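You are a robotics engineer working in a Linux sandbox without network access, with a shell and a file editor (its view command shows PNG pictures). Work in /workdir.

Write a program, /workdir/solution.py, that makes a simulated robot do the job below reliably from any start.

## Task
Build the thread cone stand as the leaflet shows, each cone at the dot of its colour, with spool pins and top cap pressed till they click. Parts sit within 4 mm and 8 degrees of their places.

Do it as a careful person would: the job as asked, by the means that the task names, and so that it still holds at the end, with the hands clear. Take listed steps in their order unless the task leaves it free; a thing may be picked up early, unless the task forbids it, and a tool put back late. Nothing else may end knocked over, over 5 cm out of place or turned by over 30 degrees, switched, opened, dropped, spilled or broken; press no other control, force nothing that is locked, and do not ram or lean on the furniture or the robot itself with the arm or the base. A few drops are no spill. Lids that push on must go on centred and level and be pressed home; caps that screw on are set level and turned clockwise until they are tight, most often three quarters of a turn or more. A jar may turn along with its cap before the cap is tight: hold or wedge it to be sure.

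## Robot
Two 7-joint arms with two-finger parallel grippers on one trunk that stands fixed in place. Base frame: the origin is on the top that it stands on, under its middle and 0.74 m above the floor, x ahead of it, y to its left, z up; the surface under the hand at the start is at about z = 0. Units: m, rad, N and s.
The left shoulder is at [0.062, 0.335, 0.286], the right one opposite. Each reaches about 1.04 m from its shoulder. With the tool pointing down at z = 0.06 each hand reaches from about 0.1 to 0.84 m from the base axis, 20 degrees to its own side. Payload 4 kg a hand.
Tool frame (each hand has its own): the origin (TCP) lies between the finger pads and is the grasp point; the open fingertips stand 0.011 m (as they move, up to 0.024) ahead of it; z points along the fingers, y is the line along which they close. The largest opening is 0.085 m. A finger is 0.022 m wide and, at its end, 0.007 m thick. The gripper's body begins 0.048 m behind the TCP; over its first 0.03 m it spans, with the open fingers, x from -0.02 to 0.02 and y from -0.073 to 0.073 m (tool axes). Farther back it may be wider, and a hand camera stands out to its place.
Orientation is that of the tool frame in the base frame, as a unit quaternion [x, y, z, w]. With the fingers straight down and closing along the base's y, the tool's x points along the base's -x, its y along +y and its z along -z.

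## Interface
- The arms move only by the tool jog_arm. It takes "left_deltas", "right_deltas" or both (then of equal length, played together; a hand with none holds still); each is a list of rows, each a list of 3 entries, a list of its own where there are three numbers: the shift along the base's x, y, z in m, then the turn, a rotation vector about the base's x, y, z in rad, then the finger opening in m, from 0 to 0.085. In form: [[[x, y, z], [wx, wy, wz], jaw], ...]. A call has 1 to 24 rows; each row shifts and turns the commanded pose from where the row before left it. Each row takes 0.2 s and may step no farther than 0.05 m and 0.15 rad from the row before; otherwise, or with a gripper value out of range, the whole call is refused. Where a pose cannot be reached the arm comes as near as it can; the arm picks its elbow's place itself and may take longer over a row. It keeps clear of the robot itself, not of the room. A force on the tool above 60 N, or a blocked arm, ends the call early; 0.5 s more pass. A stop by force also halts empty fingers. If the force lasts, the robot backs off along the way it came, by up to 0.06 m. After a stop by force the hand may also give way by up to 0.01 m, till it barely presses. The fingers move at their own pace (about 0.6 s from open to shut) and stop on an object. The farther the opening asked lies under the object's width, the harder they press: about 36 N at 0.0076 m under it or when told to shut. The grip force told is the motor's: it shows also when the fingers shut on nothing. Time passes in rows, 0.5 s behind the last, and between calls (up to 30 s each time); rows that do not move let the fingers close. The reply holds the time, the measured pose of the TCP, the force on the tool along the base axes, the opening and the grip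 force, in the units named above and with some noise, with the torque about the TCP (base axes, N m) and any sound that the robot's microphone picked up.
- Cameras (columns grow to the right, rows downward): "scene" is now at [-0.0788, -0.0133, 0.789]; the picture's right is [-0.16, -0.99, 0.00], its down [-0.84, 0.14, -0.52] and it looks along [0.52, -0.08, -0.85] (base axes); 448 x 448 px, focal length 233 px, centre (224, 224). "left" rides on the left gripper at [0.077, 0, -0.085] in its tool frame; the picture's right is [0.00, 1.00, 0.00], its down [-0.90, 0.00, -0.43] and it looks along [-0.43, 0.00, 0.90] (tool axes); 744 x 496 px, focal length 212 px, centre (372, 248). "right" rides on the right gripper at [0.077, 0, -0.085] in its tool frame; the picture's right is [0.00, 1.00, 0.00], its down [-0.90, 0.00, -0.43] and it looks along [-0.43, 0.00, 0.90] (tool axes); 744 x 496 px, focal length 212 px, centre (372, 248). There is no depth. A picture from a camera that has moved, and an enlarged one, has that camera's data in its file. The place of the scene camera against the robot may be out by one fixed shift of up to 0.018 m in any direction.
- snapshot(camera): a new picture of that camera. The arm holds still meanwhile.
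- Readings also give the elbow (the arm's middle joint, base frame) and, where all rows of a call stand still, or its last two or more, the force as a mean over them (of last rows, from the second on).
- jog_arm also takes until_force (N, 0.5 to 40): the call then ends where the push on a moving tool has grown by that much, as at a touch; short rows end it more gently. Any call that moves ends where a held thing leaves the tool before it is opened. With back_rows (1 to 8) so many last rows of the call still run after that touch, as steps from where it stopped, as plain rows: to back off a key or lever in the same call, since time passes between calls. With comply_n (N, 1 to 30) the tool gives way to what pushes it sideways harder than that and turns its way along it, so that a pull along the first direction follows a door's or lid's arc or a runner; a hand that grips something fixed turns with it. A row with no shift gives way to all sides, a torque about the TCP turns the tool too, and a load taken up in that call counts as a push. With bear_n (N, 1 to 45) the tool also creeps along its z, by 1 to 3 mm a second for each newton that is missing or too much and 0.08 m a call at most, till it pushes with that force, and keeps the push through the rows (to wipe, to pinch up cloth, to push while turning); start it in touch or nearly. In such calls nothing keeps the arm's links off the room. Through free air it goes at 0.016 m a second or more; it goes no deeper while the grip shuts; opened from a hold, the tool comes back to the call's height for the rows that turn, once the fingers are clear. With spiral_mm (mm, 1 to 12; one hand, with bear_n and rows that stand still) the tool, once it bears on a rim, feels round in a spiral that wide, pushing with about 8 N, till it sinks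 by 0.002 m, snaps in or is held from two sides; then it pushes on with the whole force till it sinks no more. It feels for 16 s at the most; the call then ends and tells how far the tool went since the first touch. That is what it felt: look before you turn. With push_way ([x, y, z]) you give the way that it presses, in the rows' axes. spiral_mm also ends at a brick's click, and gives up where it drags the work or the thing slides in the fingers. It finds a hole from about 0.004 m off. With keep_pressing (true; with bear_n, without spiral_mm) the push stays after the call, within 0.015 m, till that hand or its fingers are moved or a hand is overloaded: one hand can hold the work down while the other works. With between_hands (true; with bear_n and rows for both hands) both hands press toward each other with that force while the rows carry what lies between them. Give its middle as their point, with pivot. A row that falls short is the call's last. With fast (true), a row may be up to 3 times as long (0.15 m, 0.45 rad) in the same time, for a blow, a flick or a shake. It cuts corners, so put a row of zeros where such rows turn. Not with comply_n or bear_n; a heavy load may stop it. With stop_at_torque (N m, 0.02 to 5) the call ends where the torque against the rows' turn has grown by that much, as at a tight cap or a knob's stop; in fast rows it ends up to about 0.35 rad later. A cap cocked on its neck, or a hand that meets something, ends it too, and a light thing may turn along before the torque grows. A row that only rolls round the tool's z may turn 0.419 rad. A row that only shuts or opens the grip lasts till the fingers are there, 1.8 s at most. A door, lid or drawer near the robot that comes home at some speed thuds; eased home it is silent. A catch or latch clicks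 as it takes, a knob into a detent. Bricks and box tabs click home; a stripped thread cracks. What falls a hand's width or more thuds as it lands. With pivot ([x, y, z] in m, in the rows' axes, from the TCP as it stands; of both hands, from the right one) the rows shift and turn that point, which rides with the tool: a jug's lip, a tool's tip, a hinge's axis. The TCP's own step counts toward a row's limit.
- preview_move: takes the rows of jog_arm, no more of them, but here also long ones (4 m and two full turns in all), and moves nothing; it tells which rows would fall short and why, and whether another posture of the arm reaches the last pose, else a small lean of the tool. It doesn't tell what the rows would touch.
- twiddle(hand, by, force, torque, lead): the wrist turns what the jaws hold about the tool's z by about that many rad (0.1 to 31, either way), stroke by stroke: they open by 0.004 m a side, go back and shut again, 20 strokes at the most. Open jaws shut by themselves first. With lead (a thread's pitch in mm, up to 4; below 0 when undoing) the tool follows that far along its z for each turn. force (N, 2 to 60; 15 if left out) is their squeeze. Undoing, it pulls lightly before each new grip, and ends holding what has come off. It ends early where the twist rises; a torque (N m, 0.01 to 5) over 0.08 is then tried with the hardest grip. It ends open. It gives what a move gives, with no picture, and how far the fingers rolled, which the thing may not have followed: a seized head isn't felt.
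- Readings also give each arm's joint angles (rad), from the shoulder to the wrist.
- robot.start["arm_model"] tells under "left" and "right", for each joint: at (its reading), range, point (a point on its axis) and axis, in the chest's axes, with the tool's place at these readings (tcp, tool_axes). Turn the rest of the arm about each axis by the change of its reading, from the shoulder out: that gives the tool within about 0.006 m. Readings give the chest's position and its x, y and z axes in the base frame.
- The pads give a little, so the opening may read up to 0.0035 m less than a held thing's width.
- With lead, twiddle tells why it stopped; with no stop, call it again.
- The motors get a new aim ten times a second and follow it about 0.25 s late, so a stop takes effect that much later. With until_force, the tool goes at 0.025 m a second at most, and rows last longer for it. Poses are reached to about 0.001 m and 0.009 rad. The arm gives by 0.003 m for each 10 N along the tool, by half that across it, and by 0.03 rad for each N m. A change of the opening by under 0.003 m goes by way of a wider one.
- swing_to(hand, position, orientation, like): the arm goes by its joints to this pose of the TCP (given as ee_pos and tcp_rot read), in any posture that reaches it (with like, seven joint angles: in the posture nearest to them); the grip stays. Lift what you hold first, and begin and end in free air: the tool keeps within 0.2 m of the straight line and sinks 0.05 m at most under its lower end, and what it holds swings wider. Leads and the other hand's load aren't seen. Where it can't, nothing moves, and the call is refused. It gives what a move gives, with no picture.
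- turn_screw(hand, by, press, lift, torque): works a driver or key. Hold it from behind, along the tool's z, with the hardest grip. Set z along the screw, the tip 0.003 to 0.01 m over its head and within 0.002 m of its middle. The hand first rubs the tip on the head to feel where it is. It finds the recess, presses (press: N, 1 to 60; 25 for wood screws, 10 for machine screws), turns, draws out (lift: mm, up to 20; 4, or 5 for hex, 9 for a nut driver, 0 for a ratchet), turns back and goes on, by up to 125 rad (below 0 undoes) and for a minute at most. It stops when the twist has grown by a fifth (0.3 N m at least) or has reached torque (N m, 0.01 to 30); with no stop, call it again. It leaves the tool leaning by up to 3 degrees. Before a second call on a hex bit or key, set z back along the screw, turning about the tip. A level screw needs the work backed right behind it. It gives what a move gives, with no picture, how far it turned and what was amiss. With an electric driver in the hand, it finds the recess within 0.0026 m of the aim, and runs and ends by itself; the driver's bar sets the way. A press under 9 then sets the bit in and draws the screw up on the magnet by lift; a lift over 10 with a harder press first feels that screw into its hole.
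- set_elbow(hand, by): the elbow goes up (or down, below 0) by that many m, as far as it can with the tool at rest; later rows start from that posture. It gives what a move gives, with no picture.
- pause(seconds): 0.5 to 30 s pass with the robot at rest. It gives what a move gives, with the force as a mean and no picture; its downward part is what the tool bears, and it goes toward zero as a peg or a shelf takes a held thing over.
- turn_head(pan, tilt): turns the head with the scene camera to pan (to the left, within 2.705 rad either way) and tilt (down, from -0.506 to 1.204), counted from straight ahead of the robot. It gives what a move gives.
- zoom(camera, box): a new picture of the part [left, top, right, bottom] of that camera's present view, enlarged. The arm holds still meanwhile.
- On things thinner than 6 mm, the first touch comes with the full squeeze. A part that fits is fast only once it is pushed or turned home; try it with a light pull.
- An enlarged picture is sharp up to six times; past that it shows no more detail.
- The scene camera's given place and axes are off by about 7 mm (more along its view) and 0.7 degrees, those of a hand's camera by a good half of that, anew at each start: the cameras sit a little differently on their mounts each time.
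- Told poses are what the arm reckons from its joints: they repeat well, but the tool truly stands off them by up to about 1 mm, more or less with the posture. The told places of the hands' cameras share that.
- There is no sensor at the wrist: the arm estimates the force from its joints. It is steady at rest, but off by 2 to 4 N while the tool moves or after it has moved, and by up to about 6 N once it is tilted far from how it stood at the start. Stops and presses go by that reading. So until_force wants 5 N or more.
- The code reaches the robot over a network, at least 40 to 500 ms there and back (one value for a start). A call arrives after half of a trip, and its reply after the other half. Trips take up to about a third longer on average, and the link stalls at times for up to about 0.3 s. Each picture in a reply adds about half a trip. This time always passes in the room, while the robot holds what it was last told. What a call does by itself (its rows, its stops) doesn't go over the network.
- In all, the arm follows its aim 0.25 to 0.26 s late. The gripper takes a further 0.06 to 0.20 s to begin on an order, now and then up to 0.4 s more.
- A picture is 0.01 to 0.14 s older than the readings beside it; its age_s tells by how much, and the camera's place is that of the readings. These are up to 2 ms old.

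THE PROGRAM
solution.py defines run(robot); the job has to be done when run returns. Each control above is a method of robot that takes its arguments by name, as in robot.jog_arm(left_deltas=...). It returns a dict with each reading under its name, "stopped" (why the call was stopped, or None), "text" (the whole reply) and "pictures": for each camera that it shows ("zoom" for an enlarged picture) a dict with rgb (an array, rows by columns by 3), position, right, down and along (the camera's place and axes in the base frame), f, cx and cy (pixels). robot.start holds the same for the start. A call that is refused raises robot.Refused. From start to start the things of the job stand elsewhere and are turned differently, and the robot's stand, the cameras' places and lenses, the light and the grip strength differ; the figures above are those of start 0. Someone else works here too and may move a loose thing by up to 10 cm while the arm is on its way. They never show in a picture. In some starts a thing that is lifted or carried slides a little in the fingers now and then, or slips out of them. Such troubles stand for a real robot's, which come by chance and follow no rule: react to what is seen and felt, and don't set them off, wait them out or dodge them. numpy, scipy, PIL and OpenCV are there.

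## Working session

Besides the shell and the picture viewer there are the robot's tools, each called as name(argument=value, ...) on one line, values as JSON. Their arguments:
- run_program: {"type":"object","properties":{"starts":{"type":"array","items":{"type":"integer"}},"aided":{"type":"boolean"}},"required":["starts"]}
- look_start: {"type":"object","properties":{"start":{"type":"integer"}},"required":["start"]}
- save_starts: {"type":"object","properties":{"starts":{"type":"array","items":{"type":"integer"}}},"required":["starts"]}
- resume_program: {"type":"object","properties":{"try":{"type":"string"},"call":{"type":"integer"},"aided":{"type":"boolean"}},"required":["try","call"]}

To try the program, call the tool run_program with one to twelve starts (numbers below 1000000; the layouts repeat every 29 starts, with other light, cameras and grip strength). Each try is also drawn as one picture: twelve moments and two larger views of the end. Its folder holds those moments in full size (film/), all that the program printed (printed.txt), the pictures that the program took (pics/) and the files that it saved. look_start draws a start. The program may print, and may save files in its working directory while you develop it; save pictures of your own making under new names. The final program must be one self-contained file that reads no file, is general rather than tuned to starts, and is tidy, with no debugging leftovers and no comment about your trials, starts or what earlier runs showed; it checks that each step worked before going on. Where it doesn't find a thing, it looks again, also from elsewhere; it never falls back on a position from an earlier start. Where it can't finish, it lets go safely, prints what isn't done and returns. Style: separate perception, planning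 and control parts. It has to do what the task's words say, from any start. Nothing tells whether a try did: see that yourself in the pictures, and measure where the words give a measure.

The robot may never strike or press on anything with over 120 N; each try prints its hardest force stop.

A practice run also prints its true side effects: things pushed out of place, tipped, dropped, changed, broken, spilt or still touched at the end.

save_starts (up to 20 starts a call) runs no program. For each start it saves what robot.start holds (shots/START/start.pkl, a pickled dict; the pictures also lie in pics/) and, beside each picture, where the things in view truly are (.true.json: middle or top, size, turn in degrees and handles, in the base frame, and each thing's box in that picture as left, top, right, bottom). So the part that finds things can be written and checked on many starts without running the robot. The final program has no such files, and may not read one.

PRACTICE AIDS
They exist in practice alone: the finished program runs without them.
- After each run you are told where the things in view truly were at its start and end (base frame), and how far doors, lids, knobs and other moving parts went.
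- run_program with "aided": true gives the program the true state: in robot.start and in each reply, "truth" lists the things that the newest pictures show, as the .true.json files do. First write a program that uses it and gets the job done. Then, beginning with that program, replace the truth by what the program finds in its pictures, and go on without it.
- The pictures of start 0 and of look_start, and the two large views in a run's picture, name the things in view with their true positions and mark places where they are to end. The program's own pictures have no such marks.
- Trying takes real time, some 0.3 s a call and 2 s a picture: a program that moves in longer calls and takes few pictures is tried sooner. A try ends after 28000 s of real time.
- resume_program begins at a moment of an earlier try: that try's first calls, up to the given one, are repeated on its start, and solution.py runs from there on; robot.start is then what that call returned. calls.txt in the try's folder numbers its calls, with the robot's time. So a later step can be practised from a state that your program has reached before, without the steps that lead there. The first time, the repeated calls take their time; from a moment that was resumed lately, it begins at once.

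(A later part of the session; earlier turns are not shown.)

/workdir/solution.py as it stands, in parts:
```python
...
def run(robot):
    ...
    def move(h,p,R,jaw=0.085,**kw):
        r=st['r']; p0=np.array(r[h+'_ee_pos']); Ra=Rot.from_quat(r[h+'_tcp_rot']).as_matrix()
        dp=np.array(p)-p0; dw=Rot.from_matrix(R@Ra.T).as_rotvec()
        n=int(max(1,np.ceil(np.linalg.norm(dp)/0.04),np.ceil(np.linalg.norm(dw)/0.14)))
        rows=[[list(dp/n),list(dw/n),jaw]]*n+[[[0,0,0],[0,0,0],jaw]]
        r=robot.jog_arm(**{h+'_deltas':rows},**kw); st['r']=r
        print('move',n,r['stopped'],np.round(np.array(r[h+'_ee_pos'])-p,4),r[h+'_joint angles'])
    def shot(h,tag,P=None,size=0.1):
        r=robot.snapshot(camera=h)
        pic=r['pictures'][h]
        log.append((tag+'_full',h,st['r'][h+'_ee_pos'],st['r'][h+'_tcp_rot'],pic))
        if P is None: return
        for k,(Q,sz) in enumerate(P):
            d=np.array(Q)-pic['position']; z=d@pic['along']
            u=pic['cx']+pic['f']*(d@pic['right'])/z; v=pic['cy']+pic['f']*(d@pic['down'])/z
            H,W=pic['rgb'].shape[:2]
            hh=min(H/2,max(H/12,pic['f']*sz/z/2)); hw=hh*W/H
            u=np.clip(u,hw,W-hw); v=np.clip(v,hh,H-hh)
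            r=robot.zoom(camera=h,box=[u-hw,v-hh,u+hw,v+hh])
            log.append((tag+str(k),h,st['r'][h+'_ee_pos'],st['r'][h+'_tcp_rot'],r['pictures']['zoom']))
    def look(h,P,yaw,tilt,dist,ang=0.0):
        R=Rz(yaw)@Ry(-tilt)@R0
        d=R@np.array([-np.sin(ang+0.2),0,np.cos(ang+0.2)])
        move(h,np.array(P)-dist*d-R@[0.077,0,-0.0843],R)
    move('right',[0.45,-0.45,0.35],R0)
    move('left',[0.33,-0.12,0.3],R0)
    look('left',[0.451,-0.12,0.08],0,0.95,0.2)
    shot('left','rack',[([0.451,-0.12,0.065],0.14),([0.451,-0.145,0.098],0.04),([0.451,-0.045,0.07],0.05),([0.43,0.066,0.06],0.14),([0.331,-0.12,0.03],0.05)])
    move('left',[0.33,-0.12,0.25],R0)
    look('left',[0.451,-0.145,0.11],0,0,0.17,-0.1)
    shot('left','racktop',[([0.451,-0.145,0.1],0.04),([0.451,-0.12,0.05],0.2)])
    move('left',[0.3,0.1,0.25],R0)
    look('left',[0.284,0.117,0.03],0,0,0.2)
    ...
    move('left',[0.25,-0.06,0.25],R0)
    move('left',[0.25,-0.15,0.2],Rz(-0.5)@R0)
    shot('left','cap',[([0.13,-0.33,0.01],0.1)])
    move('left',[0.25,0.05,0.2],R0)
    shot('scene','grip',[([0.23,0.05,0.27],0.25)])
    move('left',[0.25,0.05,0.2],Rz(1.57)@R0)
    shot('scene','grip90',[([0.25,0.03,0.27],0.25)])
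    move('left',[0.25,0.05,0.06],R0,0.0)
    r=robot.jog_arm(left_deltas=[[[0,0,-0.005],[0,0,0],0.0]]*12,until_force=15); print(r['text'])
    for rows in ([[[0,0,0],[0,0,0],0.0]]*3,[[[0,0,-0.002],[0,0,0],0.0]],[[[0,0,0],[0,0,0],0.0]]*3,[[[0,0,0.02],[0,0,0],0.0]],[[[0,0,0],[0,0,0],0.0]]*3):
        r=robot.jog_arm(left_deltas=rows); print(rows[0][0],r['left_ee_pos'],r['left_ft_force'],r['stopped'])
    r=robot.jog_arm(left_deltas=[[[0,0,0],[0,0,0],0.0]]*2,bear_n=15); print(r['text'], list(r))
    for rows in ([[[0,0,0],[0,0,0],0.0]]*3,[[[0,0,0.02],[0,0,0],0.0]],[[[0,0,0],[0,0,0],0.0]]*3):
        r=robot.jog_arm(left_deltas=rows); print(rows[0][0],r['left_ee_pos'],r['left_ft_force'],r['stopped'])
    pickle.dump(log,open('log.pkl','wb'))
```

run_program(starts=[0])

```text
start 0: the program crashed; ended at 35 s after 40 calls; force stops 0; side effects: none; picture: runs/005_start0/film.png
truly, at the start (base frame, m): cone holder middle [0.255, 0.198, 0.023], turned -165.0 degrees; yellow thread cone middle [0.435, -0.304, 0.062], turned 163.0 degrees; cone holder middle [0.284, 0.117, 0.023], turned 88.0 degrees; red thread cone middle [0.396, -0.418, 0.062], turned -90.0 degrees; cone holder middle [0.378, -0.53, 0.017], turned -156.0 degrees; green thread cone middle [0.414, 0.259, 0.056], turned -50.0 degrees; cone holder middle [0.218, -0.38, 0.023], turned -178.0 degrees; blue thread cone middle [0.43, 0.066, 0.062], turned -82.0 degrees; lower mast middle [0.451, -0.095, 0.059], turned -90.0 degrees; mast joiner middle [0.493, 0.217, 0.03], turned -80.0 degrees; upper mast middle [0.451, -0.145, 0.058], turned -90.0 degrees; thread guide bar middle [0.194, -0.06, 0.011], turned -75.0 degrees; spool pin middle [0.451, 0.005, 0.051], turned -90.0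 degrees; spool pin middle [0.451, -0.045, 0.051], turned -90.0 degrees; spool pin middle [0.451, -0.195, 0.051], turned -90.0 degrees; spool pin middle [0.451, -0.245, 0.051], turned -90.0 degrees
truly, at the end (base frame, m): cone holder middle [0.255, 0.198, 0.023], turned -165.0 degrees; yellow thread cone middle [0.435, -0.304, 0.062], turned 163.0 degrees; cone holder middle [0.284, 0.117, 0.023], turned 88.0 degrees; red thread cone middle [0.396, -0.418, 0.062], turned -90.0 degrees; cone holder middle [0.378, -0.53, 0.017], turned -156.0 degrees; green thread cone middle [0.414, 0.259, 0.056], turned -50.0 degrees; cone holder middle [0.218, -0.38, 0.023], turned -178.0 degrees; blue thread cone middle [0.43, 0.066, 0.062], turned -82.0 degrees; lower mast middle [0.451, -0.095, 0.059], turned -90.0 degrees; mast joiner middle [0.493, 0.217, 0.03], turned -80.0 degrees; upper mast middle [0.451, -0.145, 0.058], turned -90.0 degrees; thread guide bar middle [0.194, -0.06, 0.011], turned -75.0 degrees; spool pin middle [0.451, 0.005, 0.051], turned -90.0 degrees; spool pin middle [0.451, -0.045, 0.051], turned -90.0 degrees; spool pin middle [0.451, -0.195, 0.051], turned -90.0 degrees; spool pin middle [0.451, -0.245, 0.051], turned -90.0 degrees
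move 4 None [-0.0004  0.     -0.0001] [0.506, 0.349, 1.162, 1.485, -0.323, 1.513, -2.491]
move 7 None [-0.0005 -0.0003  0.    ] [0.806, 0.567, -0.421, 1.154, 0.223, 1.463, 1.95]
move 7 None [ 0.0002 -0.0001  0.    ] [1.604, 0.707, 0.286, 1.817, 1.143, 0.843, 0.848]
move 7 None [0.0012 0.0006 0.0003] [0.813, 0.586, -0.377, 1.279, 0.211, 1.312, 1.958]
move 5 None [-0.0004  0.0002 -0.0005] [0.709, 0.967, -0.335, 0.709, 0.276, 1.492, 2.211]
move 9 None [-0.0007 -0.0003  0.0001] [0.374, 0.152, -0.443, 1.908, 0.073, 1.1, 2.299]
move 3 None [ 0.0005 -0.0001  0.0005] [0.365, 0.344, -0.396, 2.091, 0.194, 0.745, 2.258]
move 7 None [ 0.0346 -0.001   0.0053] [1.04, 0.333, -0.518, 2.524, 1.262, 0.799, 0.475]
move 6 None [0.0001 0.0011 0.    ] [-0.368, 0.318, -0.93, 1.815, 0.274, 1.14, 2.494]
move 5 None [ 0.     -0.0008 -0.0004] [-0.19, 0.731, -0.752, 1.395, 0.511, 1.215, 2.525]
move 11 None [-0.0001  0.0006  0.0006] [0.543, 0.48, -0.857, 1.6, 0.379, 1.232, 1.672]
move 4 None [-0.0007  0.0006 -0.0002] [0.672, 0.67, -0.714, 1.848, 0.572, 0.843, 1.468]
move 5 None [ 0.0005 -0.0011 -0.0001] [1.585, 0.726, -0.138, 1.829, 0.686, 0.951, 0.632]
move 6 None [0.0007 0.0006 0.0011] [0.564, 0.469, -0.82, 1.599, 0.36, 1.229, 1.691]
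move 4 None [-0.0008 -0.0003 -0.0012] [0.73, 0.733, -0.855, 1.4, 0.557, 1.255, 2.018]
move 6 None [-0.0003  0.0008  0.0004] [0.267, 0.326, -0.89, 1.984, 0.311, 0.972, 1.829]
Traceback (most recent call last):
  File "solution.py", line 57, in run
    shot('scene','grip',[([0.23,0.05,0.27],0.25)])
    ~~~~^^^^^^^^^^^^^^^^^^^^^^^^^^^^^^^^^^^^^^^^^^
  File "solution.py", line 19, in shot
    log.append((tag+'_full',h,st['r'][h+'_ee_pos'],st['r'][h+'_tcp_rot'],pic))
                              ~~~~~~~^^^^^^^^^^^^^
KeyError: 'scene_ee_pos'
```

```bash
cd /workdir; python3 - <<'EOF'
import re
s=open('solution.py').read()
a=s.index("    move('right',[0.45"); b=s.index("    shot('scene','grip',")
s=s[:a]+s[b:]
s=s.replace("st['r'][h+'_ee_pos'],st['r'][h+'_tcp_rot'],pic))","0,0,pic))").replace("st['r'][h+'_ee_pos'],st['r'][h+'_tcp_rot'],r['pictures']","0,0,r['pictures']").replace("print(r['text'])","print(r['text'][:330])").replace("print(r['text'], list(r))","print(r['text'][:330],r['text'][-200:])")
open('solution.py','w').write(s)
from PIL import Image
import glob
fs=[f for f in sorted(glob.glob('runs/005_start0/pics/*zoom.png'))]
print([f[-12:-9] for f in fs])
W=Image.new('RGB',(1488,992+496))
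for k,i in enumerate([0,1,2,3,4,5]): W.paste(Image.open(fs[i]).rotate(180),((k%2)*744,(k//2)*496))
W.save('m1.png')
W=Image.new('RGB',(1488,992+496))
for k,i in enumerate([7,8,9,10,11,13]): W.paste(Image.open(fs[i]).rotate(180).point(lambda v:255*(v/255)**0.6),((k%2)*744,(k//2)*496))
W.save('m2.png')
EOF
tail -3 runs/005_start0/calls.txt
```

```text
['006', '007', '008', '009', '010', '014', '015', '020', '023', '028', '029', '034', '035', '038', '043']
38 33.1 s zoom
39 35.1 s jog_arm
40 35.1 s snapshot
```

View /workdir/m1.png

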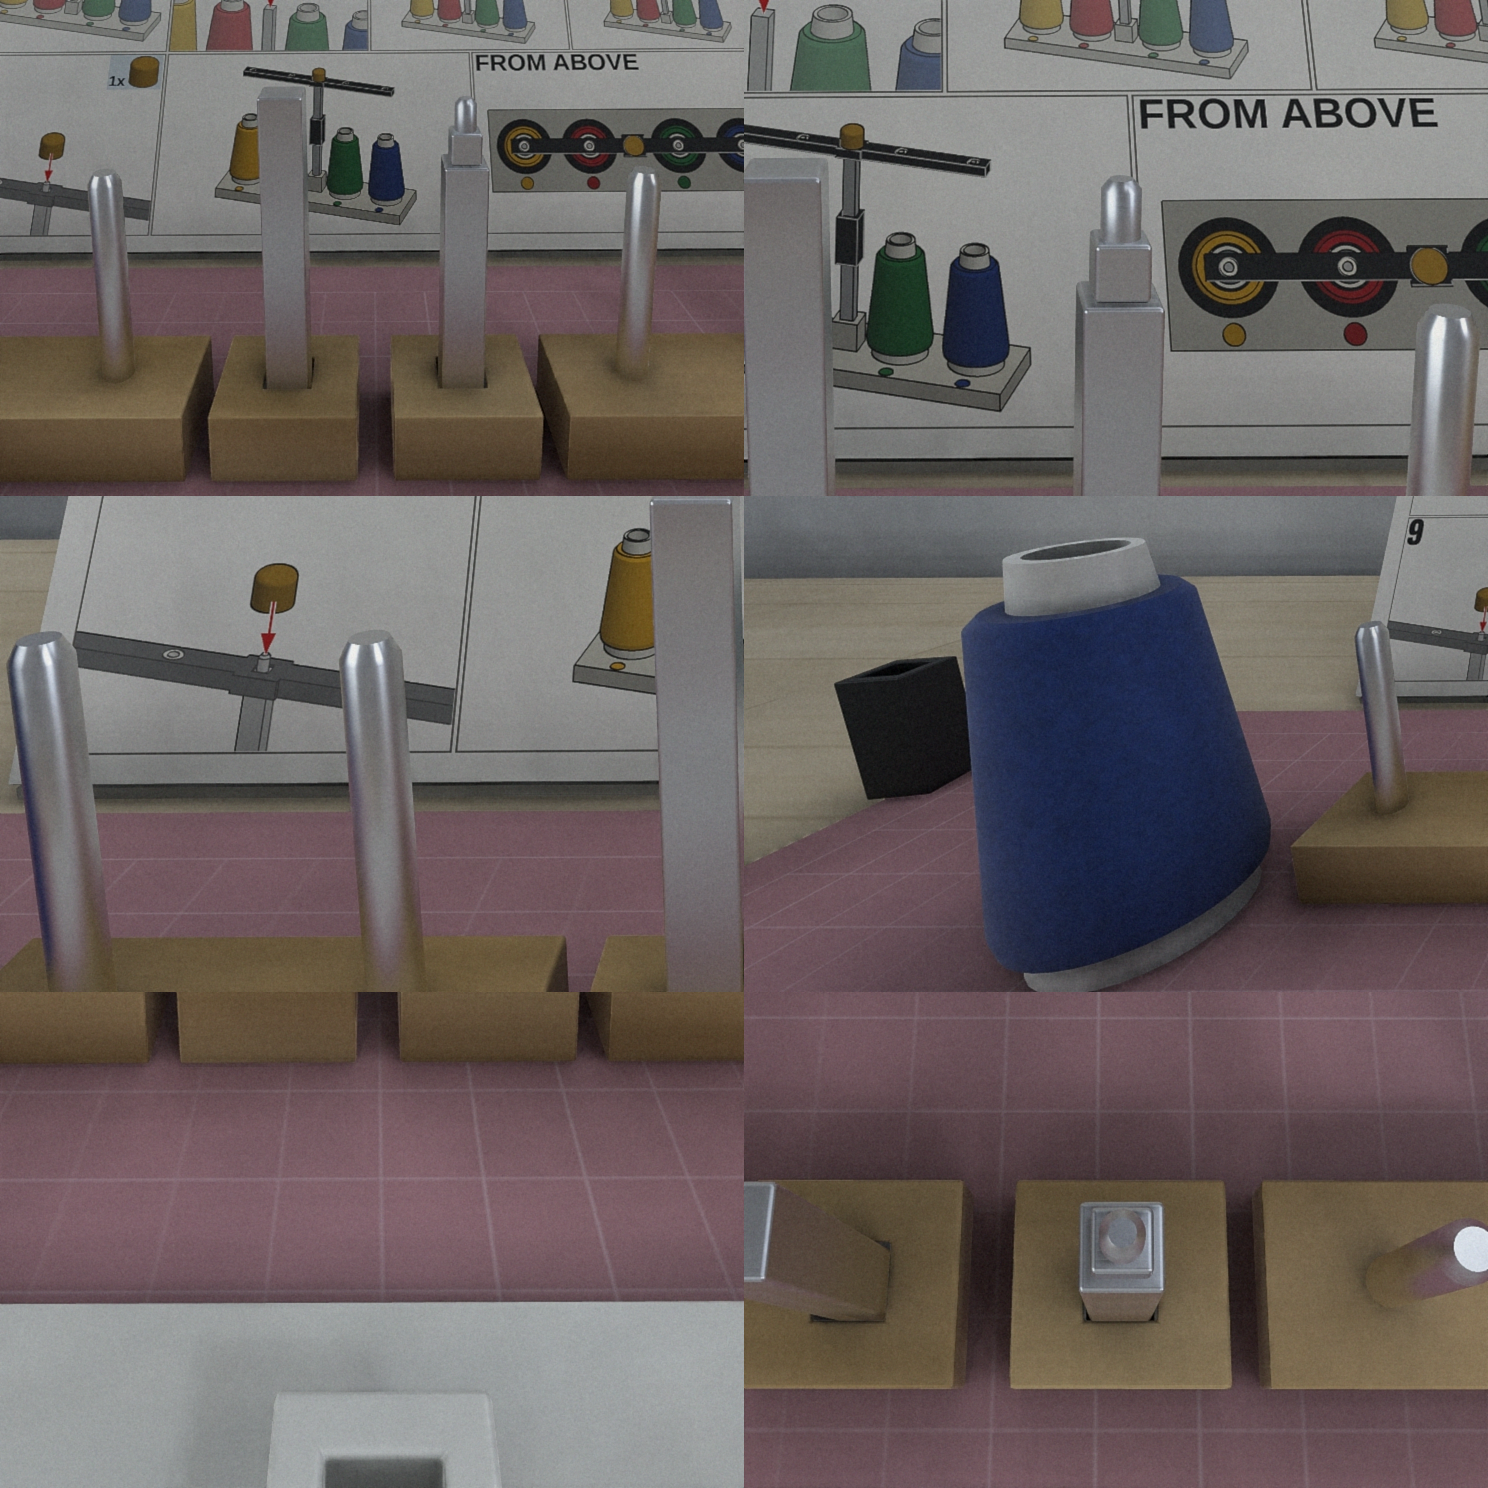

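View /workdir/m2.png

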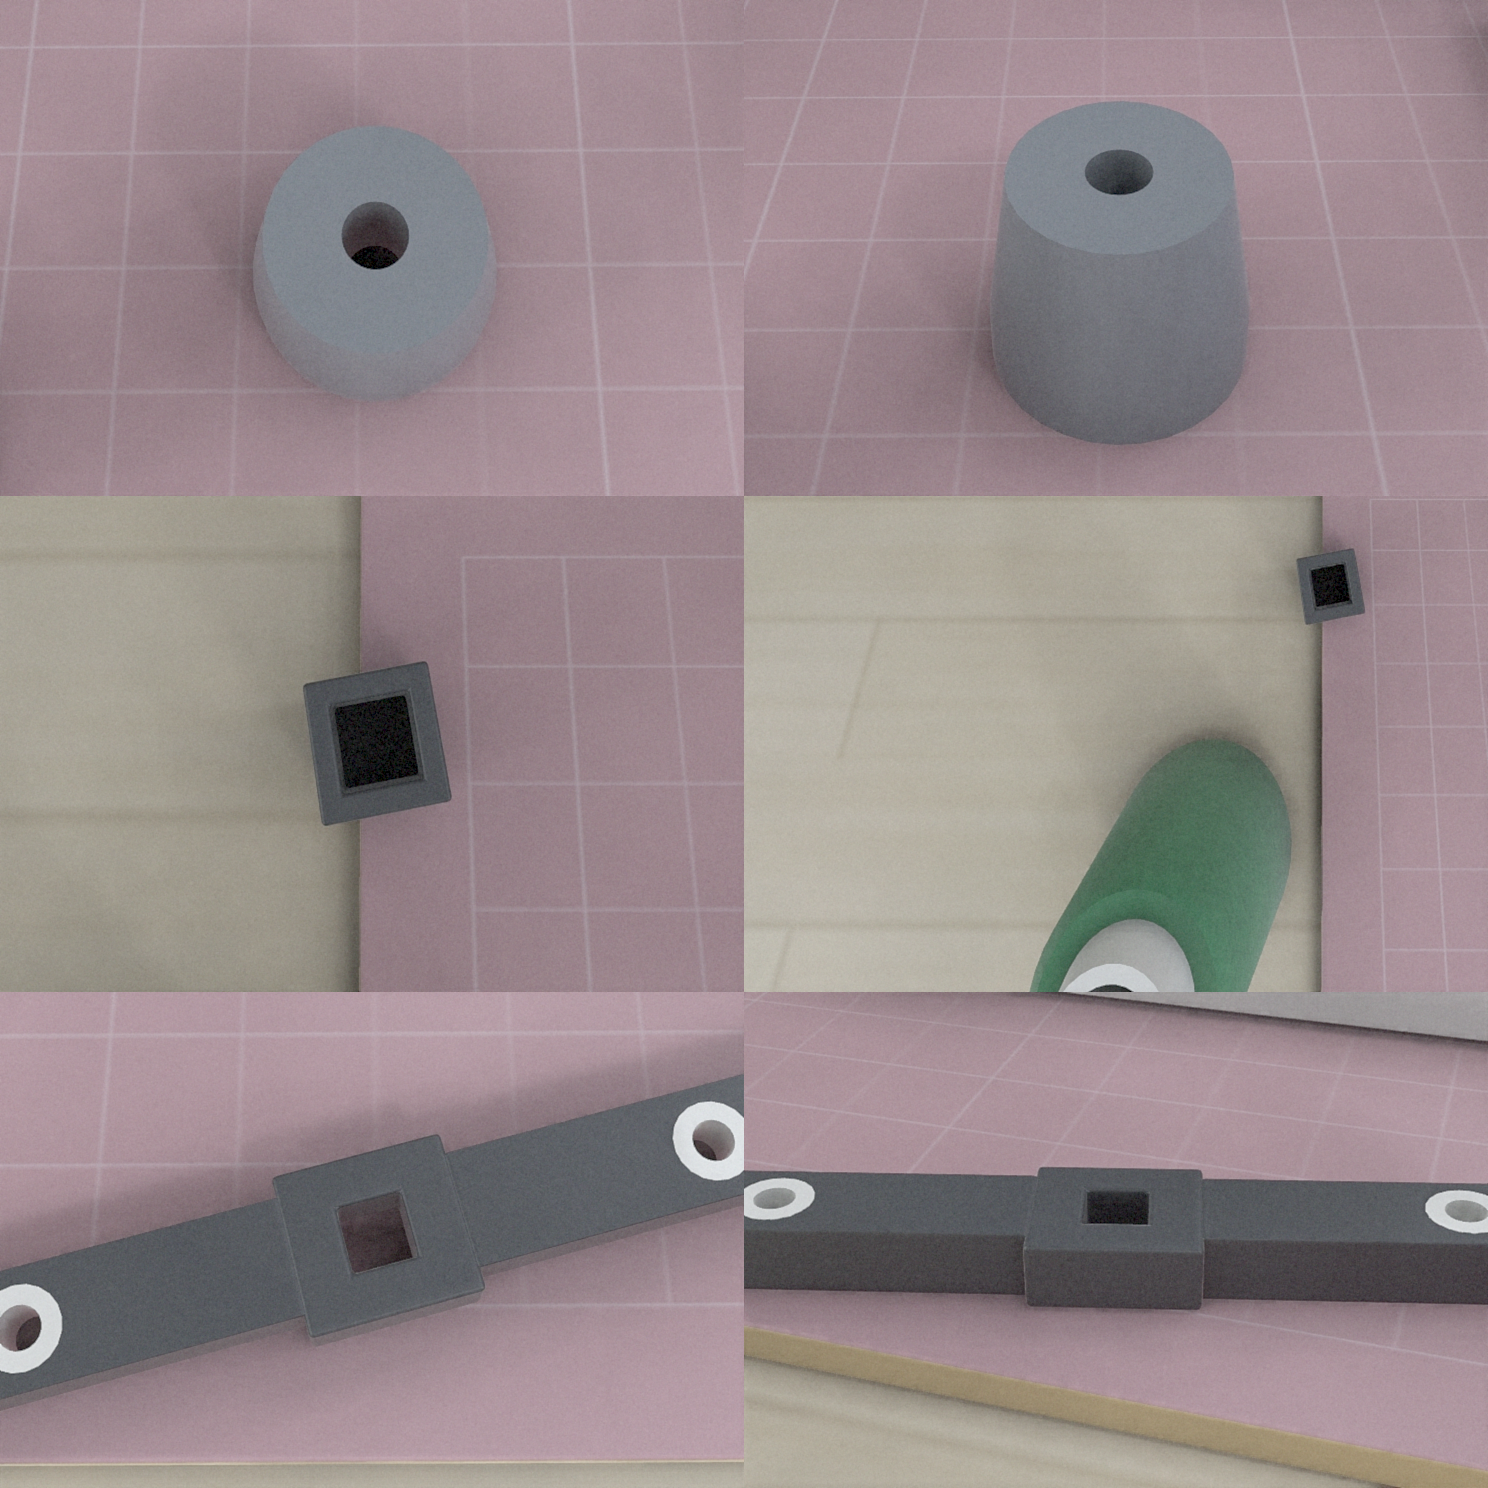

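resume_program(try="005_start0", call=39)

```text
start 0: the program ran to its end; ended at 53 s after 16 calls; force stops 0; side effects: none; picture: runs/006_start0/film.png
truly, at the start (base frame, m): cone holder middle [0.255, 0.198, 0.023], turned -165.0 degrees; yellow thread cone middle [0.435, -0.304, 0.062], turned 163.0 degrees; cone holder middle [0.284, 0.117, 0.023], turned 88.0 degrees; red thread cone middle [0.396, -0.418, 0.062], turned -90.0 degrees; cone holder middle [0.378, -0.53, 0.017], turned -156.0 degrees; green thread cone middle [0.414, 0.259, 0.056], turned -50.0 degrees; cone holder middle [0.218, -0.38, 0.023], turned -178.0 degrees; blue thread cone middle [0.43, 0.066, 0.062], turned -82.0 degrees; lower mast middle [0.451, -0.095, 0.059], turned -90.0 degrees; mast joiner middle [0.493, 0.217, 0.03], turned -80.0 degrees; upper mast middle [0.451, -0.145, 0.058], turned -90.0 degrees; thread guide bar middle [0.194, -0.06, 0.011], turned -75.0 degrees; spool pin middle [0.451, 0.005, 0.051], turned -90.0 degrees; spool pin middle [0.451, -0.045, 0.051], turned -90.0 degrees; spool pin middle [0.451, -0.195, 0.051], turned -90.0 degrees; spool pin middle [0.451, -0.245, 0.051], turned -90.0 degrees
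truly, at the end (base frame, m): cone holder middle [0.255, 0.198, 0.023], turned -165.0 degrees; yellow thread cone middle [0.435, -0.304, 0.062], turned 163.0 degrees; cone holder middle [0.284, 0.117, 0.023], turned 88.0 degrees; red thread cone middle [0.396, -0.418, 0.062], turned -90.0 degrees; cone holder middle [0.378, -0.53, 0.017], turned -156.0 degrees; green thread cone middle [0.414, 0.259, 0.056], turned -50.0 degrees; cone holder middle [0.218, -0.38, 0.023], turned -178.0 degrees; blue thread cone middle [0.43, 0.066, 0.062], turned -82.0 degrees; lower mast middle [0.451, -0.095, 0.059], turned -90.0 degrees; mast joiner middle [0.493, 0.217, 0.03], turned -80.0 degrees; upper mast middle [0.451, -0.145, 0.058], turned -90.0 degrees; thread guide bar middle [0.194, -0.06, 0.011], turned -75.0 degrees; spool pin middle [0.451, 0.005, 0.051], turned -90.0 degrees; spool pin middle [0.451, -0.045, 0.051], turned -90.0 degrees; spool pin middle [0.451, -0.195, 0.051], turned -90.0 degrees; spool pin middle [0.451, -0.245, 0.051], turned -90.0 degrees
move 12 None [ 0.0004 -0.0008  0.0006] [0.532, 0.251, -0.532, 1.988, 0.159, 0.942, 0.424]
move 12 None [ 0.0003  0.     -0.0004] [0.466, 0.634, -0.698, 2.173, 0.745, 0.595, 1.429]
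time_s: 44.0
left_ee_pos: [0.2502, 0.0506, 0.0301]
left_tcp_rot: [0.002, 1.0, 0.002, -0.001]
left_ft_force: [-0.9, 0.6, 2.3]
left_torque: [0.0, -0.25, 0.17]
left_gripper_width: 0.0
left_gripper_force: 26.2
left_joint angles: [0.538, 0.689, -0.602, 2.196, 0.841, 0.504, 1.344]
left_elbow: [0.2911, 0.1999, 0.6132]
right_ee_pos: [0.
[0, 0, 0] [0.2502, 0.0506, 0.0301] [-1.1, 0.8, 1.5] None
[0, 0, -0.002] [0.2502, 0.0505, 0.03] [-1.3, 0.8, 6.2] None
[0, 0, 0] [0.2502, 0.0505, 0.03] [-1.1, 0.6, 6.1] None
[0, 0, 0.02] [0.2505, 0.0505, 0.0482] [-1.3, 1.1, -0.2] None
[0, 0, 0] [0.2501, 0.0508, 0.0477] [-0.1, 0.9, -0.5] None
time_s: 49.9
left_ee_pos: [0.2498, 0.0508, 0.0365]
left_tcp_rot: [0.002, 1.0, 0.002, -0.001]
left_ft_force: [-1.5, 0.4, 0.7]
left_mean force: [-0.06, 0.5, 0.1]
left_torque: [0.0, -0.23, 0.13]
left_gripper_width: 0.0
left_gripper_force: 28.8
left_joint angles: [0.52, 0.677, -0.627, 2.192, 0.82, 0.525, 1.363]
left_elbow: [0.29, 0. 79]
left joints allow a turn about the tool's z of: [2.094, -6.283]
chest position: [-0.0, -0.0, 0.2857]
chest axes: [[1.0, 0.0, 0.0], [0.0, 1.0, 0.0], [0.0, 0.0, 1.0]]
head pan, tilt: [-0.161, 1.019]
[0, 0, 0] [0.2503, 0.0505, 0.0369] [-1.4, 1.4, 1.1] None
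[0, 0, 0.02] [0.2502, 0.0507, 0.057] [-1.1, 0.2, -0.6] None
[0, 0, 0] [0.2499, 0.0507, 0.0565] [-0.7, 1.3, -0.4] None
```

```bash
mkdir -p /workdir/src; cd /workdir; cat > src/a_head.py <<'EOF'
"""Builds the thread cone stand of the leaflet.

The file has five parts: geometry (poses, solids, the parts' shapes), perception (pictures to
poses), planning (reach, clearance, choice of grasps), control (the arms) and the job itself.
Lengths are in metres and angles in radians; poses are in the base frame unless named otherwise.
"""
import itertools

import cv2
import numpy as np
from scipy.optimize import least_squares
from scipy.spatial import ConvexHull
from scipy.spatial.transform import Rotation

EOF
cat > src/b_geometry.py <<'EOF'
# ======================================================================================
# Geometry
# ======================================================================================

X, Y, Z = np.eye(3)


def unit(v):
    return np.asarray(v, float) / max(np.linalg.norm(v), 1e-12)


def rot(rotvec):
    return Rotation.from_rotvec(rotvec).as_matrix()


def rotvec_of(matrix):
    return Rotation.from_matrix(matrix).as_rotvec()


def rot_between(a, b):
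    """The least rotation that takes the unit vector a to the unit vector b."""
    axis = np.cross(a, b)
    if np.linalg.norm(axis) < 1e-9:
        return np.eye(3) if a @ b > 0 else rot(np.pi * unit(np.cross(a, X if abs(a[0]) < 0.9 else Y)))
    return rot(unit(axis) * np.arctan2(np.linalg.norm(axis), a @ b))


def wrap(angle, period=2 * np.pi):
    return (angle + period / 2) % period - period / 2


class Pose:
    """A place p and an orientation R, whose columns are the frame's axes."""

    def __init__(self, p=(0, 0, 0), R=None):
        self.p = np.array(p, float)
        self.R = np.eye(3) if R is None else np.array(R, float)

    def __matmul__(self, other):
        return Pose(self.p + self.R @ other.p, self.R @ other.R)

    def inverse(self):
        return Pose(-self.p @ self.R, self.R.T)

    def to_world(self, points):
        return np.asarray(points) @ self.R.T + self.p

    def to_local(self, points):
        return (np.asarray(points) - self.p) @ self.R

    def shifted(self, by):
        return Pose(self.p + by, self.R)

    def at_height(self, z):
        return Pose([self.p[0], self.p[1], z], self.R)

    @property
    def axis(self):
        return self.R[:, 2]

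    @property
    def tilt(self):
        return np.arccos(np.clip(self.R[2, 2], -1, 1))

    @property
    def yaw(self):
        return np.arctan2(self.R[1, 0], self.R[0, 0])


def upright(p, yaw=0.0):
    return Pose(p, rot(Z * yaw))


def circle(radius, z, count=24, centre=(0, 0)):
    a = np.arange(count) * 2 * np.pi / count
    return np.c_[centre[0] + radius * np.cos(a), centre[1] + radius * np.sin(a), np.full(count, z)]


def rectangle(hx, hy, z, centre=(0, 0)):
    return np.array([[centre[0] + sx * hx, centre[1] + sy * hy, z]
                     for sx, sy in ((-1, -1), (1, -1), (1, 1), (-1, 1))])


def outline(corners):
    """The sides of a closed polygon, as pairs of end points."""
    return list(zip(corners, np.roll(corners, -1, axis=0)))


class Solid:
    """A convex body, with the straight edges and the cone walls that show in a picture."""

    def __init__(self, corners, lines=(), rings=(), walls=()):
        self.corners = np.asarray(corners, float)
        self.planes = np.unique(ConvexHull(self.corners).equations.round(7), axis=0)
        self.lines, self.rings, self.walls = list(lines), list(rings), list(walls)

    def distance(self, points):
        """A lower bound of each point's distance from the body; below 0 inside it."""
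        return (points @ self.planes[:, :3].T + self.planes[:, 3]).max(axis=-1)

    def hides(self, points, eye, skin):
        """Whether the body, grown by skin, lies between each point and the eye."""
        start = points @ self.planes[:, :3].T + self.planes[:, 3] - skin
        slope = (eye - points) @ self.planes[:, :3].T
        cross = -start / np.where(np.abs(slope) < 1e-12, 1e-12, slope)
        enter = np.where(slope < 0, cross, 0).max(axis=1).clip(0)
        leave = np.where(slope >= 0, cross, 1).min(axis=1).clip(None, 1)
        return enter < leave


def block(hx, hy, z0, z1, centre=(0, 0)):
    low, high = rectangle(hx, hy, z0, centre), rectangle(hx, hy, z1, centre)
    return Solid(np.r_[low, high], lines=outline(low) + outline(high) + list(zip(low, high)))


def turned(profile, rims=(0, -1)):
    """A convex body of revolution from (radius, z) pairs; rims lists the ones with a sharp edge."""
    return Solid(np.concatenate([circle(r, z) for r, z in profile]),
                 rings=[(*profile[i], 0, 0) for i in rims], walls=list(zip(profile, profile[1:])))


class Shape:
    """A rigid thing: solids and marks (circles and lines on their faces), z up from its foot."""

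    def __init__(self, solids, rings=(), lines=()):
        self.solids = solids
        self.rings = [r for s in solids for r in s.rings] + list(rings)
        self.lines = [line for s in solids for line in s.lines] + list(lines)
        self.walls = [w for s in solids for w in s.walls]
        self.corners = np.concatenate([s.corners for s in solids])
        self.height = self.corners[:, 2].max()
        self.middle = Z * self.height / 2
        self.radius = np.linalg.norm(self.corners - self.middle, axis=1).max()

    def edges(self, eye, spacing):
        """Points along the edges that show from the eye (own frame), and their directions."""
        lines = list(self.lines)
        for (r0, z0), (r1, z1) in self.walls:
            cosine = (r0 + (r1 - r0) * (eye[2] - z0) / (z1 - z0)) / max(np.hypot(*eye[:2]), 1e-9)
            if abs(cosine) < 1:
                for a in np.arctan2(eye[1], eye[0]) + np.array([-1, 1]) * np.arccos(cosine):
                    out = np.array([np.cos(a), np.sin(a), 0])
                    lines.append((r0 * out + z0 * Z, r1 * out + z1 * Z))
        points, directions = [], []
        for a, b in lines:
            count = int(np.clip(np.linalg.norm(b - a) / spacing, 2, 40))
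            points.append(a + np.outer((np.arange(count) + 0.7) / (count + 0.4), b - a))
            directions.append(np.tile(unit(b - a), (count, 1)))
        for r, z, x, y in self.rings:
            ring = circle(r, z, int(np.clip(2 * np.pi * r / spacing, 12, 90)), (x, y))
            points.append(ring)
            directions.append(np.cross(Z, ring - [x, y, z]) / r)
        points, directions = np.concatenate(points), np.concatenate(directions)
        shown = ~self.hides(points, eye, -0.00005)
        return points[shown], directions[shown]

    def hides(self, points, eye, skin):
        return np.any([s.hides(points, eye, skin) for s in self.solids], axis=0)

    def distance(self, points):
        return np.min([s.distance(points) for s in self.solids], axis=0)


EOF
cat > src/d_fit.py <<'EOF'
class View:
    """One picture with its camera; screens are (shape, pose) pairs that stand in its way."""

    def __init__(self, picture, mount=None, screens=()):
        axes = np.array([picture["right"], picture["down"], picture["along"]], float).T
        self.told = Pose(picture["position"], Rotation.from_matrix(axes).as_matrix())
        self.pose = self.told @ (mount or Pose())
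        self.f = float(picture["f"])
        self.centre = np.array([picture["cx"], picture["cy"]]) - 0.5
        self.rgb = np.asarray(picture["rgb"], np.uint8)
        self.size = np.array(self.rgb.shape[1::-1])
        self.screens = list(screens)
        self.tone = np.log(cv2.GaussianBlur(self.rgb.astype(np.float32), (0, 0), 0.8) + 25)

    def project(self, points):
        q = self.pose.to_local(points)
        return self.centre + self.f * q[..., :2] / np.maximum(q[..., 2:], 1e-3)

    def rays(self, pixels):
        flat = (np.asarray(pixels, float) - self.centre) / self.f
        return np.concatenate([flat, np.ones_like(flat[..., :1])], axis=-1) @ self.pose.R.T

    def on_level(self, pixels, z):
        """Where the pixels' rays meet the level plane at height z."""
        rays = self.rays(pixels)
        return self.pose.p + rays * (z - self.pose.p[2]) / np.minimum(rays[..., 2:], -1e-3)

    def scale(self, point):
        """Pixels per metre at a point."""
        return self.f / max(self.pose.to_local(point)[2], 0.02)

    def shows(self, points, screens=(), margin=3):
        """Which points are inside the picture and behind no screen."""
        pixels = self.project(points)
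        shown = ((pixels > margin) & (pixels < self.size - margin)).all(axis=1)
        for shape, pose in [*self.screens, *screens]:
            if shown.any():
                shown[shown] = ~shape.hides(pose.to_local(points[shown]), pose.to_local(self.pose.p), 0.0)
        return shown


class EdgeSearch:
    """The colour steps that one view has across the edges of a shape at an expected pose."""

    def __init__(self, view, shape, pose, pivot, reach, screens):
        scale = view.scale(pose.to_world(shape.middle))
        local, along = shape.edges(pose.to_local(view.pose.p), max(6 / scale, shape.radius / 40))
        points, along = pose.to_world(local), along @ pose.R.T
        pixels = view.project(points)
        tangent = (view.project(points + 1e-4 * along) - pixels) / (1e-4 * scale)
        length = np.linalg.norm(tangent, axis=1)
        keep = view.shows(points, screens, 5) & (length > 0.12)
        self.total, self.scale = len(points), scale
        self.points, self.pixels = points[keep], pixels[keep]
        tangent = tangent[keep] / length[keep, None]
        self.normal = tangent[:, ::-1] * [1, -1]
        shifts = np.array([((view.project(self.points + 1e-5 * axis) - self.pixels) * self.normal).sum(axis=1)
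                           for axis in np.eye(3)]).T / 1e-5
        self.jacobian = np.c_[shifts, np.cross(self.points - pivot, shifts)]
        self.half = int(np.clip(reach * scale, 4, 110)) + 3
        self.steps = self._steps(view, tangent) if keep.any() else np.zeros((0, 2 * self.half + 1))

    def _steps(self, view, tangent):
        offsets = np.arange(-self.half - 3, self.half + 4)
        line = self.pixels[:, None] + offsets[None, :, None] * self.normal[:, None]
        profile = np.mean([cv2.remap(view.tone, (line + side * tangent[:, None]).astype(np.float32), None,
                                     cv2.INTER_LINEAR, borderMode=cv2.BORDER_REPLICATE)
                           for side in (-2, 0, 2)], axis=0)
        step = (profile[:, 4:-2] - profile[:, 2:-4] + 0.5 * (profile[:, 5:-1] - profile[:, 1:-5])) / 1.5
        grey = step.mean(axis=2, keepdims=True)
        return np.sqrt(grey[..., 0] ** 2 + 2 * ((step - grey) ** 2).sum(axis=2))

    def peaks(self):
        """For each edge point and whole offset: the strength (0 to 1) and true offset of a step."""
        before, here, after = self.steps[:, :-2], self.steps[:, 1:-1], self.steps[:, 2:]
        strength = np.where((here > before) & (here >= after), here ** 2 / (here ** 2 + 0.07 ** 2), 0)
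        fraction = (after - before) / np.maximum(2 * (2 * here - before - after), 1e-9)
        return strength, np.arange(1 - self.half, self.half) + fraction.clip(-0.5, 0.5)


class Fit:
    """A fitted pose; support is the share of the shown edges that the pictures bear out."""

    def __init__(self, pose, support, shown):
        self.pose, self.support, self.shown = pose, support, shown


def search_offset(searches, basis, rng):
    """The change of pose, in units of its prior, that brings most edges onto colour steps."""
    best = np.zeros((1, basis.shape[1]))
    peaks = [s.peaks()[0].astype(np.float32) for s in searches]
    gains = [s.jacobian @ basis for s in searches]
    for spread, count, kept in ((1.0, 1500, 30), (0.3, 900, 15), (0.1, 600, 8), (0.04, 400, 1)):
        trials = best[rng.integers(len(best), size=count)] + spread * rng.normal(size=(count, best.shape[1]))
        trials = np.r_[best, trials]
        score = -0.004 * sum(map(len, peaks)) * (trials ** 2).sum(axis=1)
        for search, strength, gain in zip(searches, peaks, gains):
            width = max(1.2, 0.2 * spread * np.median(np.linalg.norm(gain, axis=1)))
            near = strength.copy()
            for k in range(1, min(int(2.5 * width) + 1, strength.shape[1])):
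                weight = np.exp(-0.5 * (k / width) ** 2)
                near[:, k:] = np.maximum(near[:, k:], weight * strength[:, :-k])
                near[:, :-k] = np.maximum(near[:, :-k], weight * strength[:, k:])
            near = np.pad(near, ((0, 0), (1, 1)))
            index = np.rint(trials @ gain.T + search.half).astype(int).clip(0, near.shape[1] - 1)
            score += near[np.arange(len(near)), index].sum(axis=1)
        best = trials[np.argsort(-score)[:kept]]
    return best[0]


def settle_offset(searches, basis, offset, noise):
    """Weighted least squares on the nearest colour steps; offset is the change made so far."""
    change = np.zeros_like(offset)
    peaks = [s.peaks() for s in searches]
    for width in (2.5, 1.5, 1.2):
        normal, rhs, held = np.eye(len(offset)), -offset.copy(), 0.0
        for search, (strength, place) in zip(searches, peaks):
            gain = search.jacobian @ basis
            blur = max(width, 0.00012 * width * search.scale)
            match = strength * np.exp(-0.5 * ((place - (gain @ change)[:, None]) / blur) ** 2)
            rows, nearest = np.arange(len(match)), match.argmax(axis=1)
            weight = match[rows, nearest] / (0.4 ** 2 + (noise * search.scale) ** 2) * min(1, 25 / len(rows))
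            normal += gain.T @ (gain * weight[:, None])
            rhs += gain.T @ (weight * place[rows, nearest])
            held += match[rows, nearest].sum()
        change = np.linalg.solve(normal, rhs)
    return change, held


def fit_shape(shape, pose, views, spread, axes=None, pivot=None, screens=(), noise=0.0001):
    """Fits a shape's edges to the views, starting from pose.

    spread is how far it may be off: three shifts along the axes, three turns about them through
    the pivot. What has a spread of 0 is held fixed.
    """
    spread = np.asarray(spread, float)
    axes = np.eye(3) if axes is None else axes
    pivot = pose.to_world(shape.middle) if pivot is None else pivot
    basis = (np.kron(np.eye(2), axes) * spread)[:, spread > 0]
    offset = np.zeros(basis.shape[1])
    reach = 2.5 * max(spread[:3].max(), spread[3:].max() * shape.radius)
    rng = np.random.default_rng(0)

    def moved():
        change = basis @ offset
        turn = rot(change[3:])
        return Pose(pivot + change[:3] + turn @ (pose.p - pivot), turn @ pose.R), pivot + change[:3]

    for stage in range(5):
        searches = [EdgeSearch(v, shape, *moved(), reach if stage == 0 else 0.001, screens) for v in views]
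        total = sum(s.total for s in searches)
        searches = [s for s in searches if len(s.points) >= 6]
        if not searches:
            return Fit(pose, 0.0, 0.0)
        if stage == 0:
            offset = search_offset(searches, basis, rng)
        else:
            change, held = settle_offset(searches, basis, offset, noise)
            offset = offset + change
    count = sum(len(s.points) for s in searches)
    return Fit(moved()[0], held / count, count / total)


EOF
cat > dev/lib.py <<'EOF'
import glob, json, pickle, sys, os
for _f in sorted(glob.glob('/workdir/src/[a-y]_*.py')):
    exec(compile(open(_f).read(), _f, 'exec'))
from PIL import Image
np.set_printoptions(precision=4,suppress=True,linewidth=170)
def load_pic(path):
    p=json.load(open(path.replace('.png','.json'))); p['rgb']=np.array(Image.open(path).convert('RGB')); return p
def draw(view,items,img=None,col=(0,255,0),up=1):
    img=cv2.resize(view.rgb,None,fx=up,fy=up,interpolation=cv2.INTER_CUBIC) if img is None else img
    for shape,pose in items:
        P,_=shape.edges(pose.to_local(view.pose.p),5/view.scale(pose.p)/up)
        for u in (view.project(pose.to_world(P))+.5)*up-.5:
            if np.abs(u).max()<5000: cv2.circle(img,(int(round(u[0]*16)),int(round(u[1]*16))),12,col,-1,cv2.LINE_AA,4)
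    return img
def montage(ims,cols,path,scale=1.0):
    h=max(i.shape[0] for i in ims); w=max(i.shape[1] for i in ims)
    W=np.zeros((h*((len(ims)+cols-1)//cols),w*cols,3),np.uint8)
    for k,i in enumerate(ims): W[k//cols*h:k//cols*h+i.shape[0],k%cols*w:k%cols*w+i.shape[1]]=i
    if scale!=1: W=cv2.resize(W,None,fx=scale,fy=scale,interpolation=cv2.INTER_AREA)
    Image.fromarray(W).save(path)
EOF
cat > dev/meas.py <<'EOF'
from lib import *
M=Pose([0.0005,-0.0006,-0.0012],rot([-0.0016,0.0005,0.0059]))
V=lambda n:View(load_pic(f'/workdir/runs/005_start0/pics/{n}_zoom.png'),M)
def onx(v,px,x):  # pixel in the 180-degree-rotated picture -> plane x
    r=v.rays(v.size-1-np.array(px)); return v.pose.p+r*(x-v.pose.p[0])/r[0]
def onz(v,px,z): return v.on_level(v.size-1-np.array(px),z)
v=V('006')
print('LM top front',onx(v,(258,97),.445),onx(v,(302,97),.445),'UM shoulder',onx(v,(442,168),.445),onx(v,(489,168),.445))
print('block front top',onx(v,(209,418),.431),onx(v,(358,418),.431),'bottom',onx(v,(212,480),.431),onx(v,(184,418),.431))
v=V('007')
print('shoulder',onx(v,(1079-744,308),.445),onx(v,(1164-744,308),.445),'tenon',onx(v,(1092-744,250),.447),onx(v,(1151-744,250),.447),'peg',onx(v,(1101-744,200),.451),onx(v,(1141-744,200),.451),onx(v,(1121-744,179),.451))
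print('pin',onx(v,(1412-744,335),.451),onx(v,(1479-744,335),.451),onx(v,(1446-744,311),.451))
v=V('014')
print('block top',[onz(v,(a-744,b-992),0.026) for a,b in((1018,1181),(1224,1181),(1010,1388),(1231,1388))])
print('tenon',[onz(v,(a-744,b-992),0.1) for a,b in((1092,1212),(1151,1212),(1091,1272),(1152,1272))])
print('pin top',[onz(v,(a-744,b-992),0.088) for a,b in((1472,1227),(1472,1272))])
v=V('020')
print('holder top',[onz(v,p,0.04) for p in((262,238),(489,238),(342,236),(409,236))], [onz(v,p,0.006) for p in((253,280),(497,280))])
v=V('028')
print('joiner',[onz(v,(a,b-496),0.054) for a,b in((303,685),(428,661),(452,800),(323,826),(334,708),(406,695),(419,777),(344,788),(329,703),(411,688))])
v=V('034')
print('bar',[onz(v,(a,b-992),0.016) for a,b in((272,1178),(438,1134),(486,1290),(312,1338),(335,1205),(404,1188),(420,1257),(351,1274),(452,1152),(481,1265),(711,1102),(711,1179),(713,1120),(713,1161))])
v=V('009')
def ony(v,px,P):
    r=v.rays(v.size-1-np.array([px[0]-744,px[1]-496])); n=unit((np.array(P)-v.pose.p)*[1,1,0]); q=v.pose.p+r*((P-v.pose.p)@n)/(r@n); return np.array([np.cross(Z,n)@(q-P),q[2]])
print('cone',[ony(v,p,np.array([.43,.066,0])) for p in((1003,562),(1145,541),(1005,612),(1160,588),(972,615),(1185,580),(962,634),(1198,594),(986,935),(1271,825),(1024,978),(1262,880),(1021,558),(1131,541))])
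v=View(load_pic('/workdir/runs/004_start0/pics/010_zoom.png'),M)
print('plate',[v.on_level((a-744,b),0.022) for a,b in((768,240),(1461,236),(1403,402),(829,405),(994,258),(1023,258),(1011,336),(1025,336))])
print('socket',[v.on_level((a-744,b),0.046) for a,b in((1087,336),(1143,336),(1141,382),(1089,382),(1100,347),(1129,347))])
v=View(load_pic('/workdir/runs/004_start0/pics/023_zoom.png'),M)
print('socket front',[ (lambda r:v.pose.p+r*(0.318-v.pose.p[0])/r[0])(v.rays((a,b-992))) for a,b in((300,1361),(436,1361),(298,1476))], 'plate front',[ (lambda r:v.pose.p+r*(0.280-v.pose.p[0])/r[0])(v.rays((a,b-992))) for a,b in((372,1079),(372,1147))])
d=pickle.load(open('/workdir/shots/12/start.pkl','rb')); v=View(d['pictures']['scene'])
print('wall',v.on_level([(150,160),(163,127)],-0.74),'table',v.on_level([(66,447),(140,162),(280,160),(400,447)],0),'post',v.on_level([(221,337),(204,370),(238,370)],0.0))
ims=[load_pic(f)['rgb'] for f in sorted(glob.glob('/workdir/runs/006_start0/pics/*zoom.png'))]+[V('043').rgb[24:472,148:596]]
montage([(255*(i/255)**.6).astype(np.uint8) for i in ims],3,'/workdir/m1.png')
EOF
cd dev; python3 meas.py | sed 's/array//g'
```

```text
LM top front [ 0.445  -0.0894  0.1106] [ 0.445  -0.101   0.1105] UM shoulder [ 0.445  -0.1382  0.0906] [ 0.445  -0.1508  0.0905]
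block front top [ 0.431  -0.0757  0.0267] [ 0.431  -0.1152  0.0265] bottom [ 0.431  -0.0757  0.0078] [ 0.431  -0.0691  0.0267]
shoulder [ 0.445  -0.1383  0.0903] [ 0.445  -0.1508  0.0902] tenon [ 0.447  -0.1403  0.0985] [ 0.447  -0.149   0.0984] peg [ 0.451  -0.142   0.1049] [ 0.451  -0.148   0.1049] [ 0.451  -0.145   0.1081]
pin [ 0.451  -0.1896  0.0833] [ 0.451  -0.1998  0.0832] [ 0.451  -0.1946  0.0871]
block top [([ 0.4685, -0.1252,  0.026 ]), ([ 0.4685, -0.1647,  0.026 ]), ([ 0.4327, -0.1251,  0.026 ]), ([ 0.4328, -0.1647,  0.026 ])]
tenon [([ 0.4538, -0.141 ,  0.1   ]), ([ 0.4538, -0.1489,  0.1   ]), ([ 0.4463, -0.1409,  0.1   ]), ([ 0.4463, -0.1489,  0.1   ])]
pin top [([ 0.4533, -0.1948,  0.088 ]), ([ 0.4473, -0.1941,  0.088 ])]
holder top [([0.2828, 0.1338, 0.04  ]), ([0.2825, 0.1007, 0.04  ]), ([0.283 , 0.1221, 0.04  ]), ([0.2829, 0.1124, 0.04  ])] [([0.2828, 0.1381, 0.006 ]), ([0.2825, 0.0966, 0.006 ])]
joiner [([0.5008, 0.2292, 0.054 ]), ([0.5042, 0.2096, 0.054 ]), ([0.4849, 0.2064, 0.054 ]), ([0.4814, 0.2258, 0.054 ]), ([0.4975, 0.2243, 0.054 ]), ([0.4993, 0.2131, 0.054 ]), ([0.488 , 0.2113, 0.054 ]), ([0.4865, 0.2227, 0.054 ]), ([0.4982, 0.2251, 0.054 ]), ([0.5003, 0.2123, 0.054 ])]
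bar [([ 0.2007, -0.0457,  0.016 ]), ([ 0.2067, -0.0685,  0.016 ]), ([ 0.1857, -0.0742,  0.016 ]), ([ 0.1797, -0.0514,  0.016 ]), ([ 0.1969, -0.0543,  0.016 ]), ([ 0.1992, -0.0637,  0.016 ]), ([ 0.19  , -0.0656,  0.016 ]), ([ 0.1878, -0.0565,  0.016 ]), ([ 0.2042, -0.0703,  0.016 ]), ([ 0.1889, -0.0736,  0.016 ]), ([ 0.2111, -0.1067,  0.016 ]), ([ 0.2002, -0.1054,  0.016 ]), ([ 0.2085, -0.1067,  0.016 ]), ([ 0.2027, -0.106 ,  0.016 ])]
cone [([0.0138, 0.1171]), ([-0.0118,  0.1174]), ([0.0152, 0.1042]), ([-0.0131,  0.1032]), ([0.0204, 0.105 ]), ([-0.0185,  0.1042]), ([0.0225, 0.1007]), ([-0.0208,  0.0993]), ([0.03  , 0.0205]), ([-0.0287,  0.0176]), ([0.0259, 0.004 ]), ([-0.0243, -0.0001]), ([0.0108, 0.1174]), ([-0.0091,  0.1179])]
plate [([ 0.2831, -0.2753,  0.022 ]), ([0.2829, 0.0371, 0.022 ]), ([0.3716, 0.0385, 0.022 ]), ([ 0.3714, -0.276 ,  0.022 ]), ([ 0.2917, -0.1748,  0.022 ]), ([ 0.2918, -0.1615,  0.022 ]), ([ 0.3309, -0.1716,  0.022 ]), ([ 0.3309, -0.1646,  0.022 ])]
socket [([ 0.3206, -0.1316,  0.046 ]), ([ 0.3207, -0.1071,  0.046 ]), ([ 0.344 , -0.1074,  0.046 ]), ([ 0.3438, -0.1315,  0.046 ]), ([ 0.3259, -0.126 ,  0.046 ]), ([ 0.326 , -0.1131,  0.046 ])]
socket front [([ 0.318 , -0.1316,  0.0243]), ([ 0.318 , -0.1077,  0.0244]), ([ 0.318 , -0.1311,  0.0497])] plate front [([ 0.28  , -0.1189,  0.0121]), ([ 0.28  , -0.1189,  0.0272])]
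wall [[ 2.3403  0.8542 -0.74  ]
 [ 3.2705  0.814  -0.74  ]] table [[-0.1606  0.4221  0.    ]
 [ 1.1638  0.5055  0.    ]
 [ 1.142  -0.4512  0.    ]
 [-0.2032 -0.4709  0.    ]] post [[ 0.081  -0.0027  0.    ]
 [-0.0102  0.0554  0.    ]
 [-0.0154 -0.0533  0.    ]]
```

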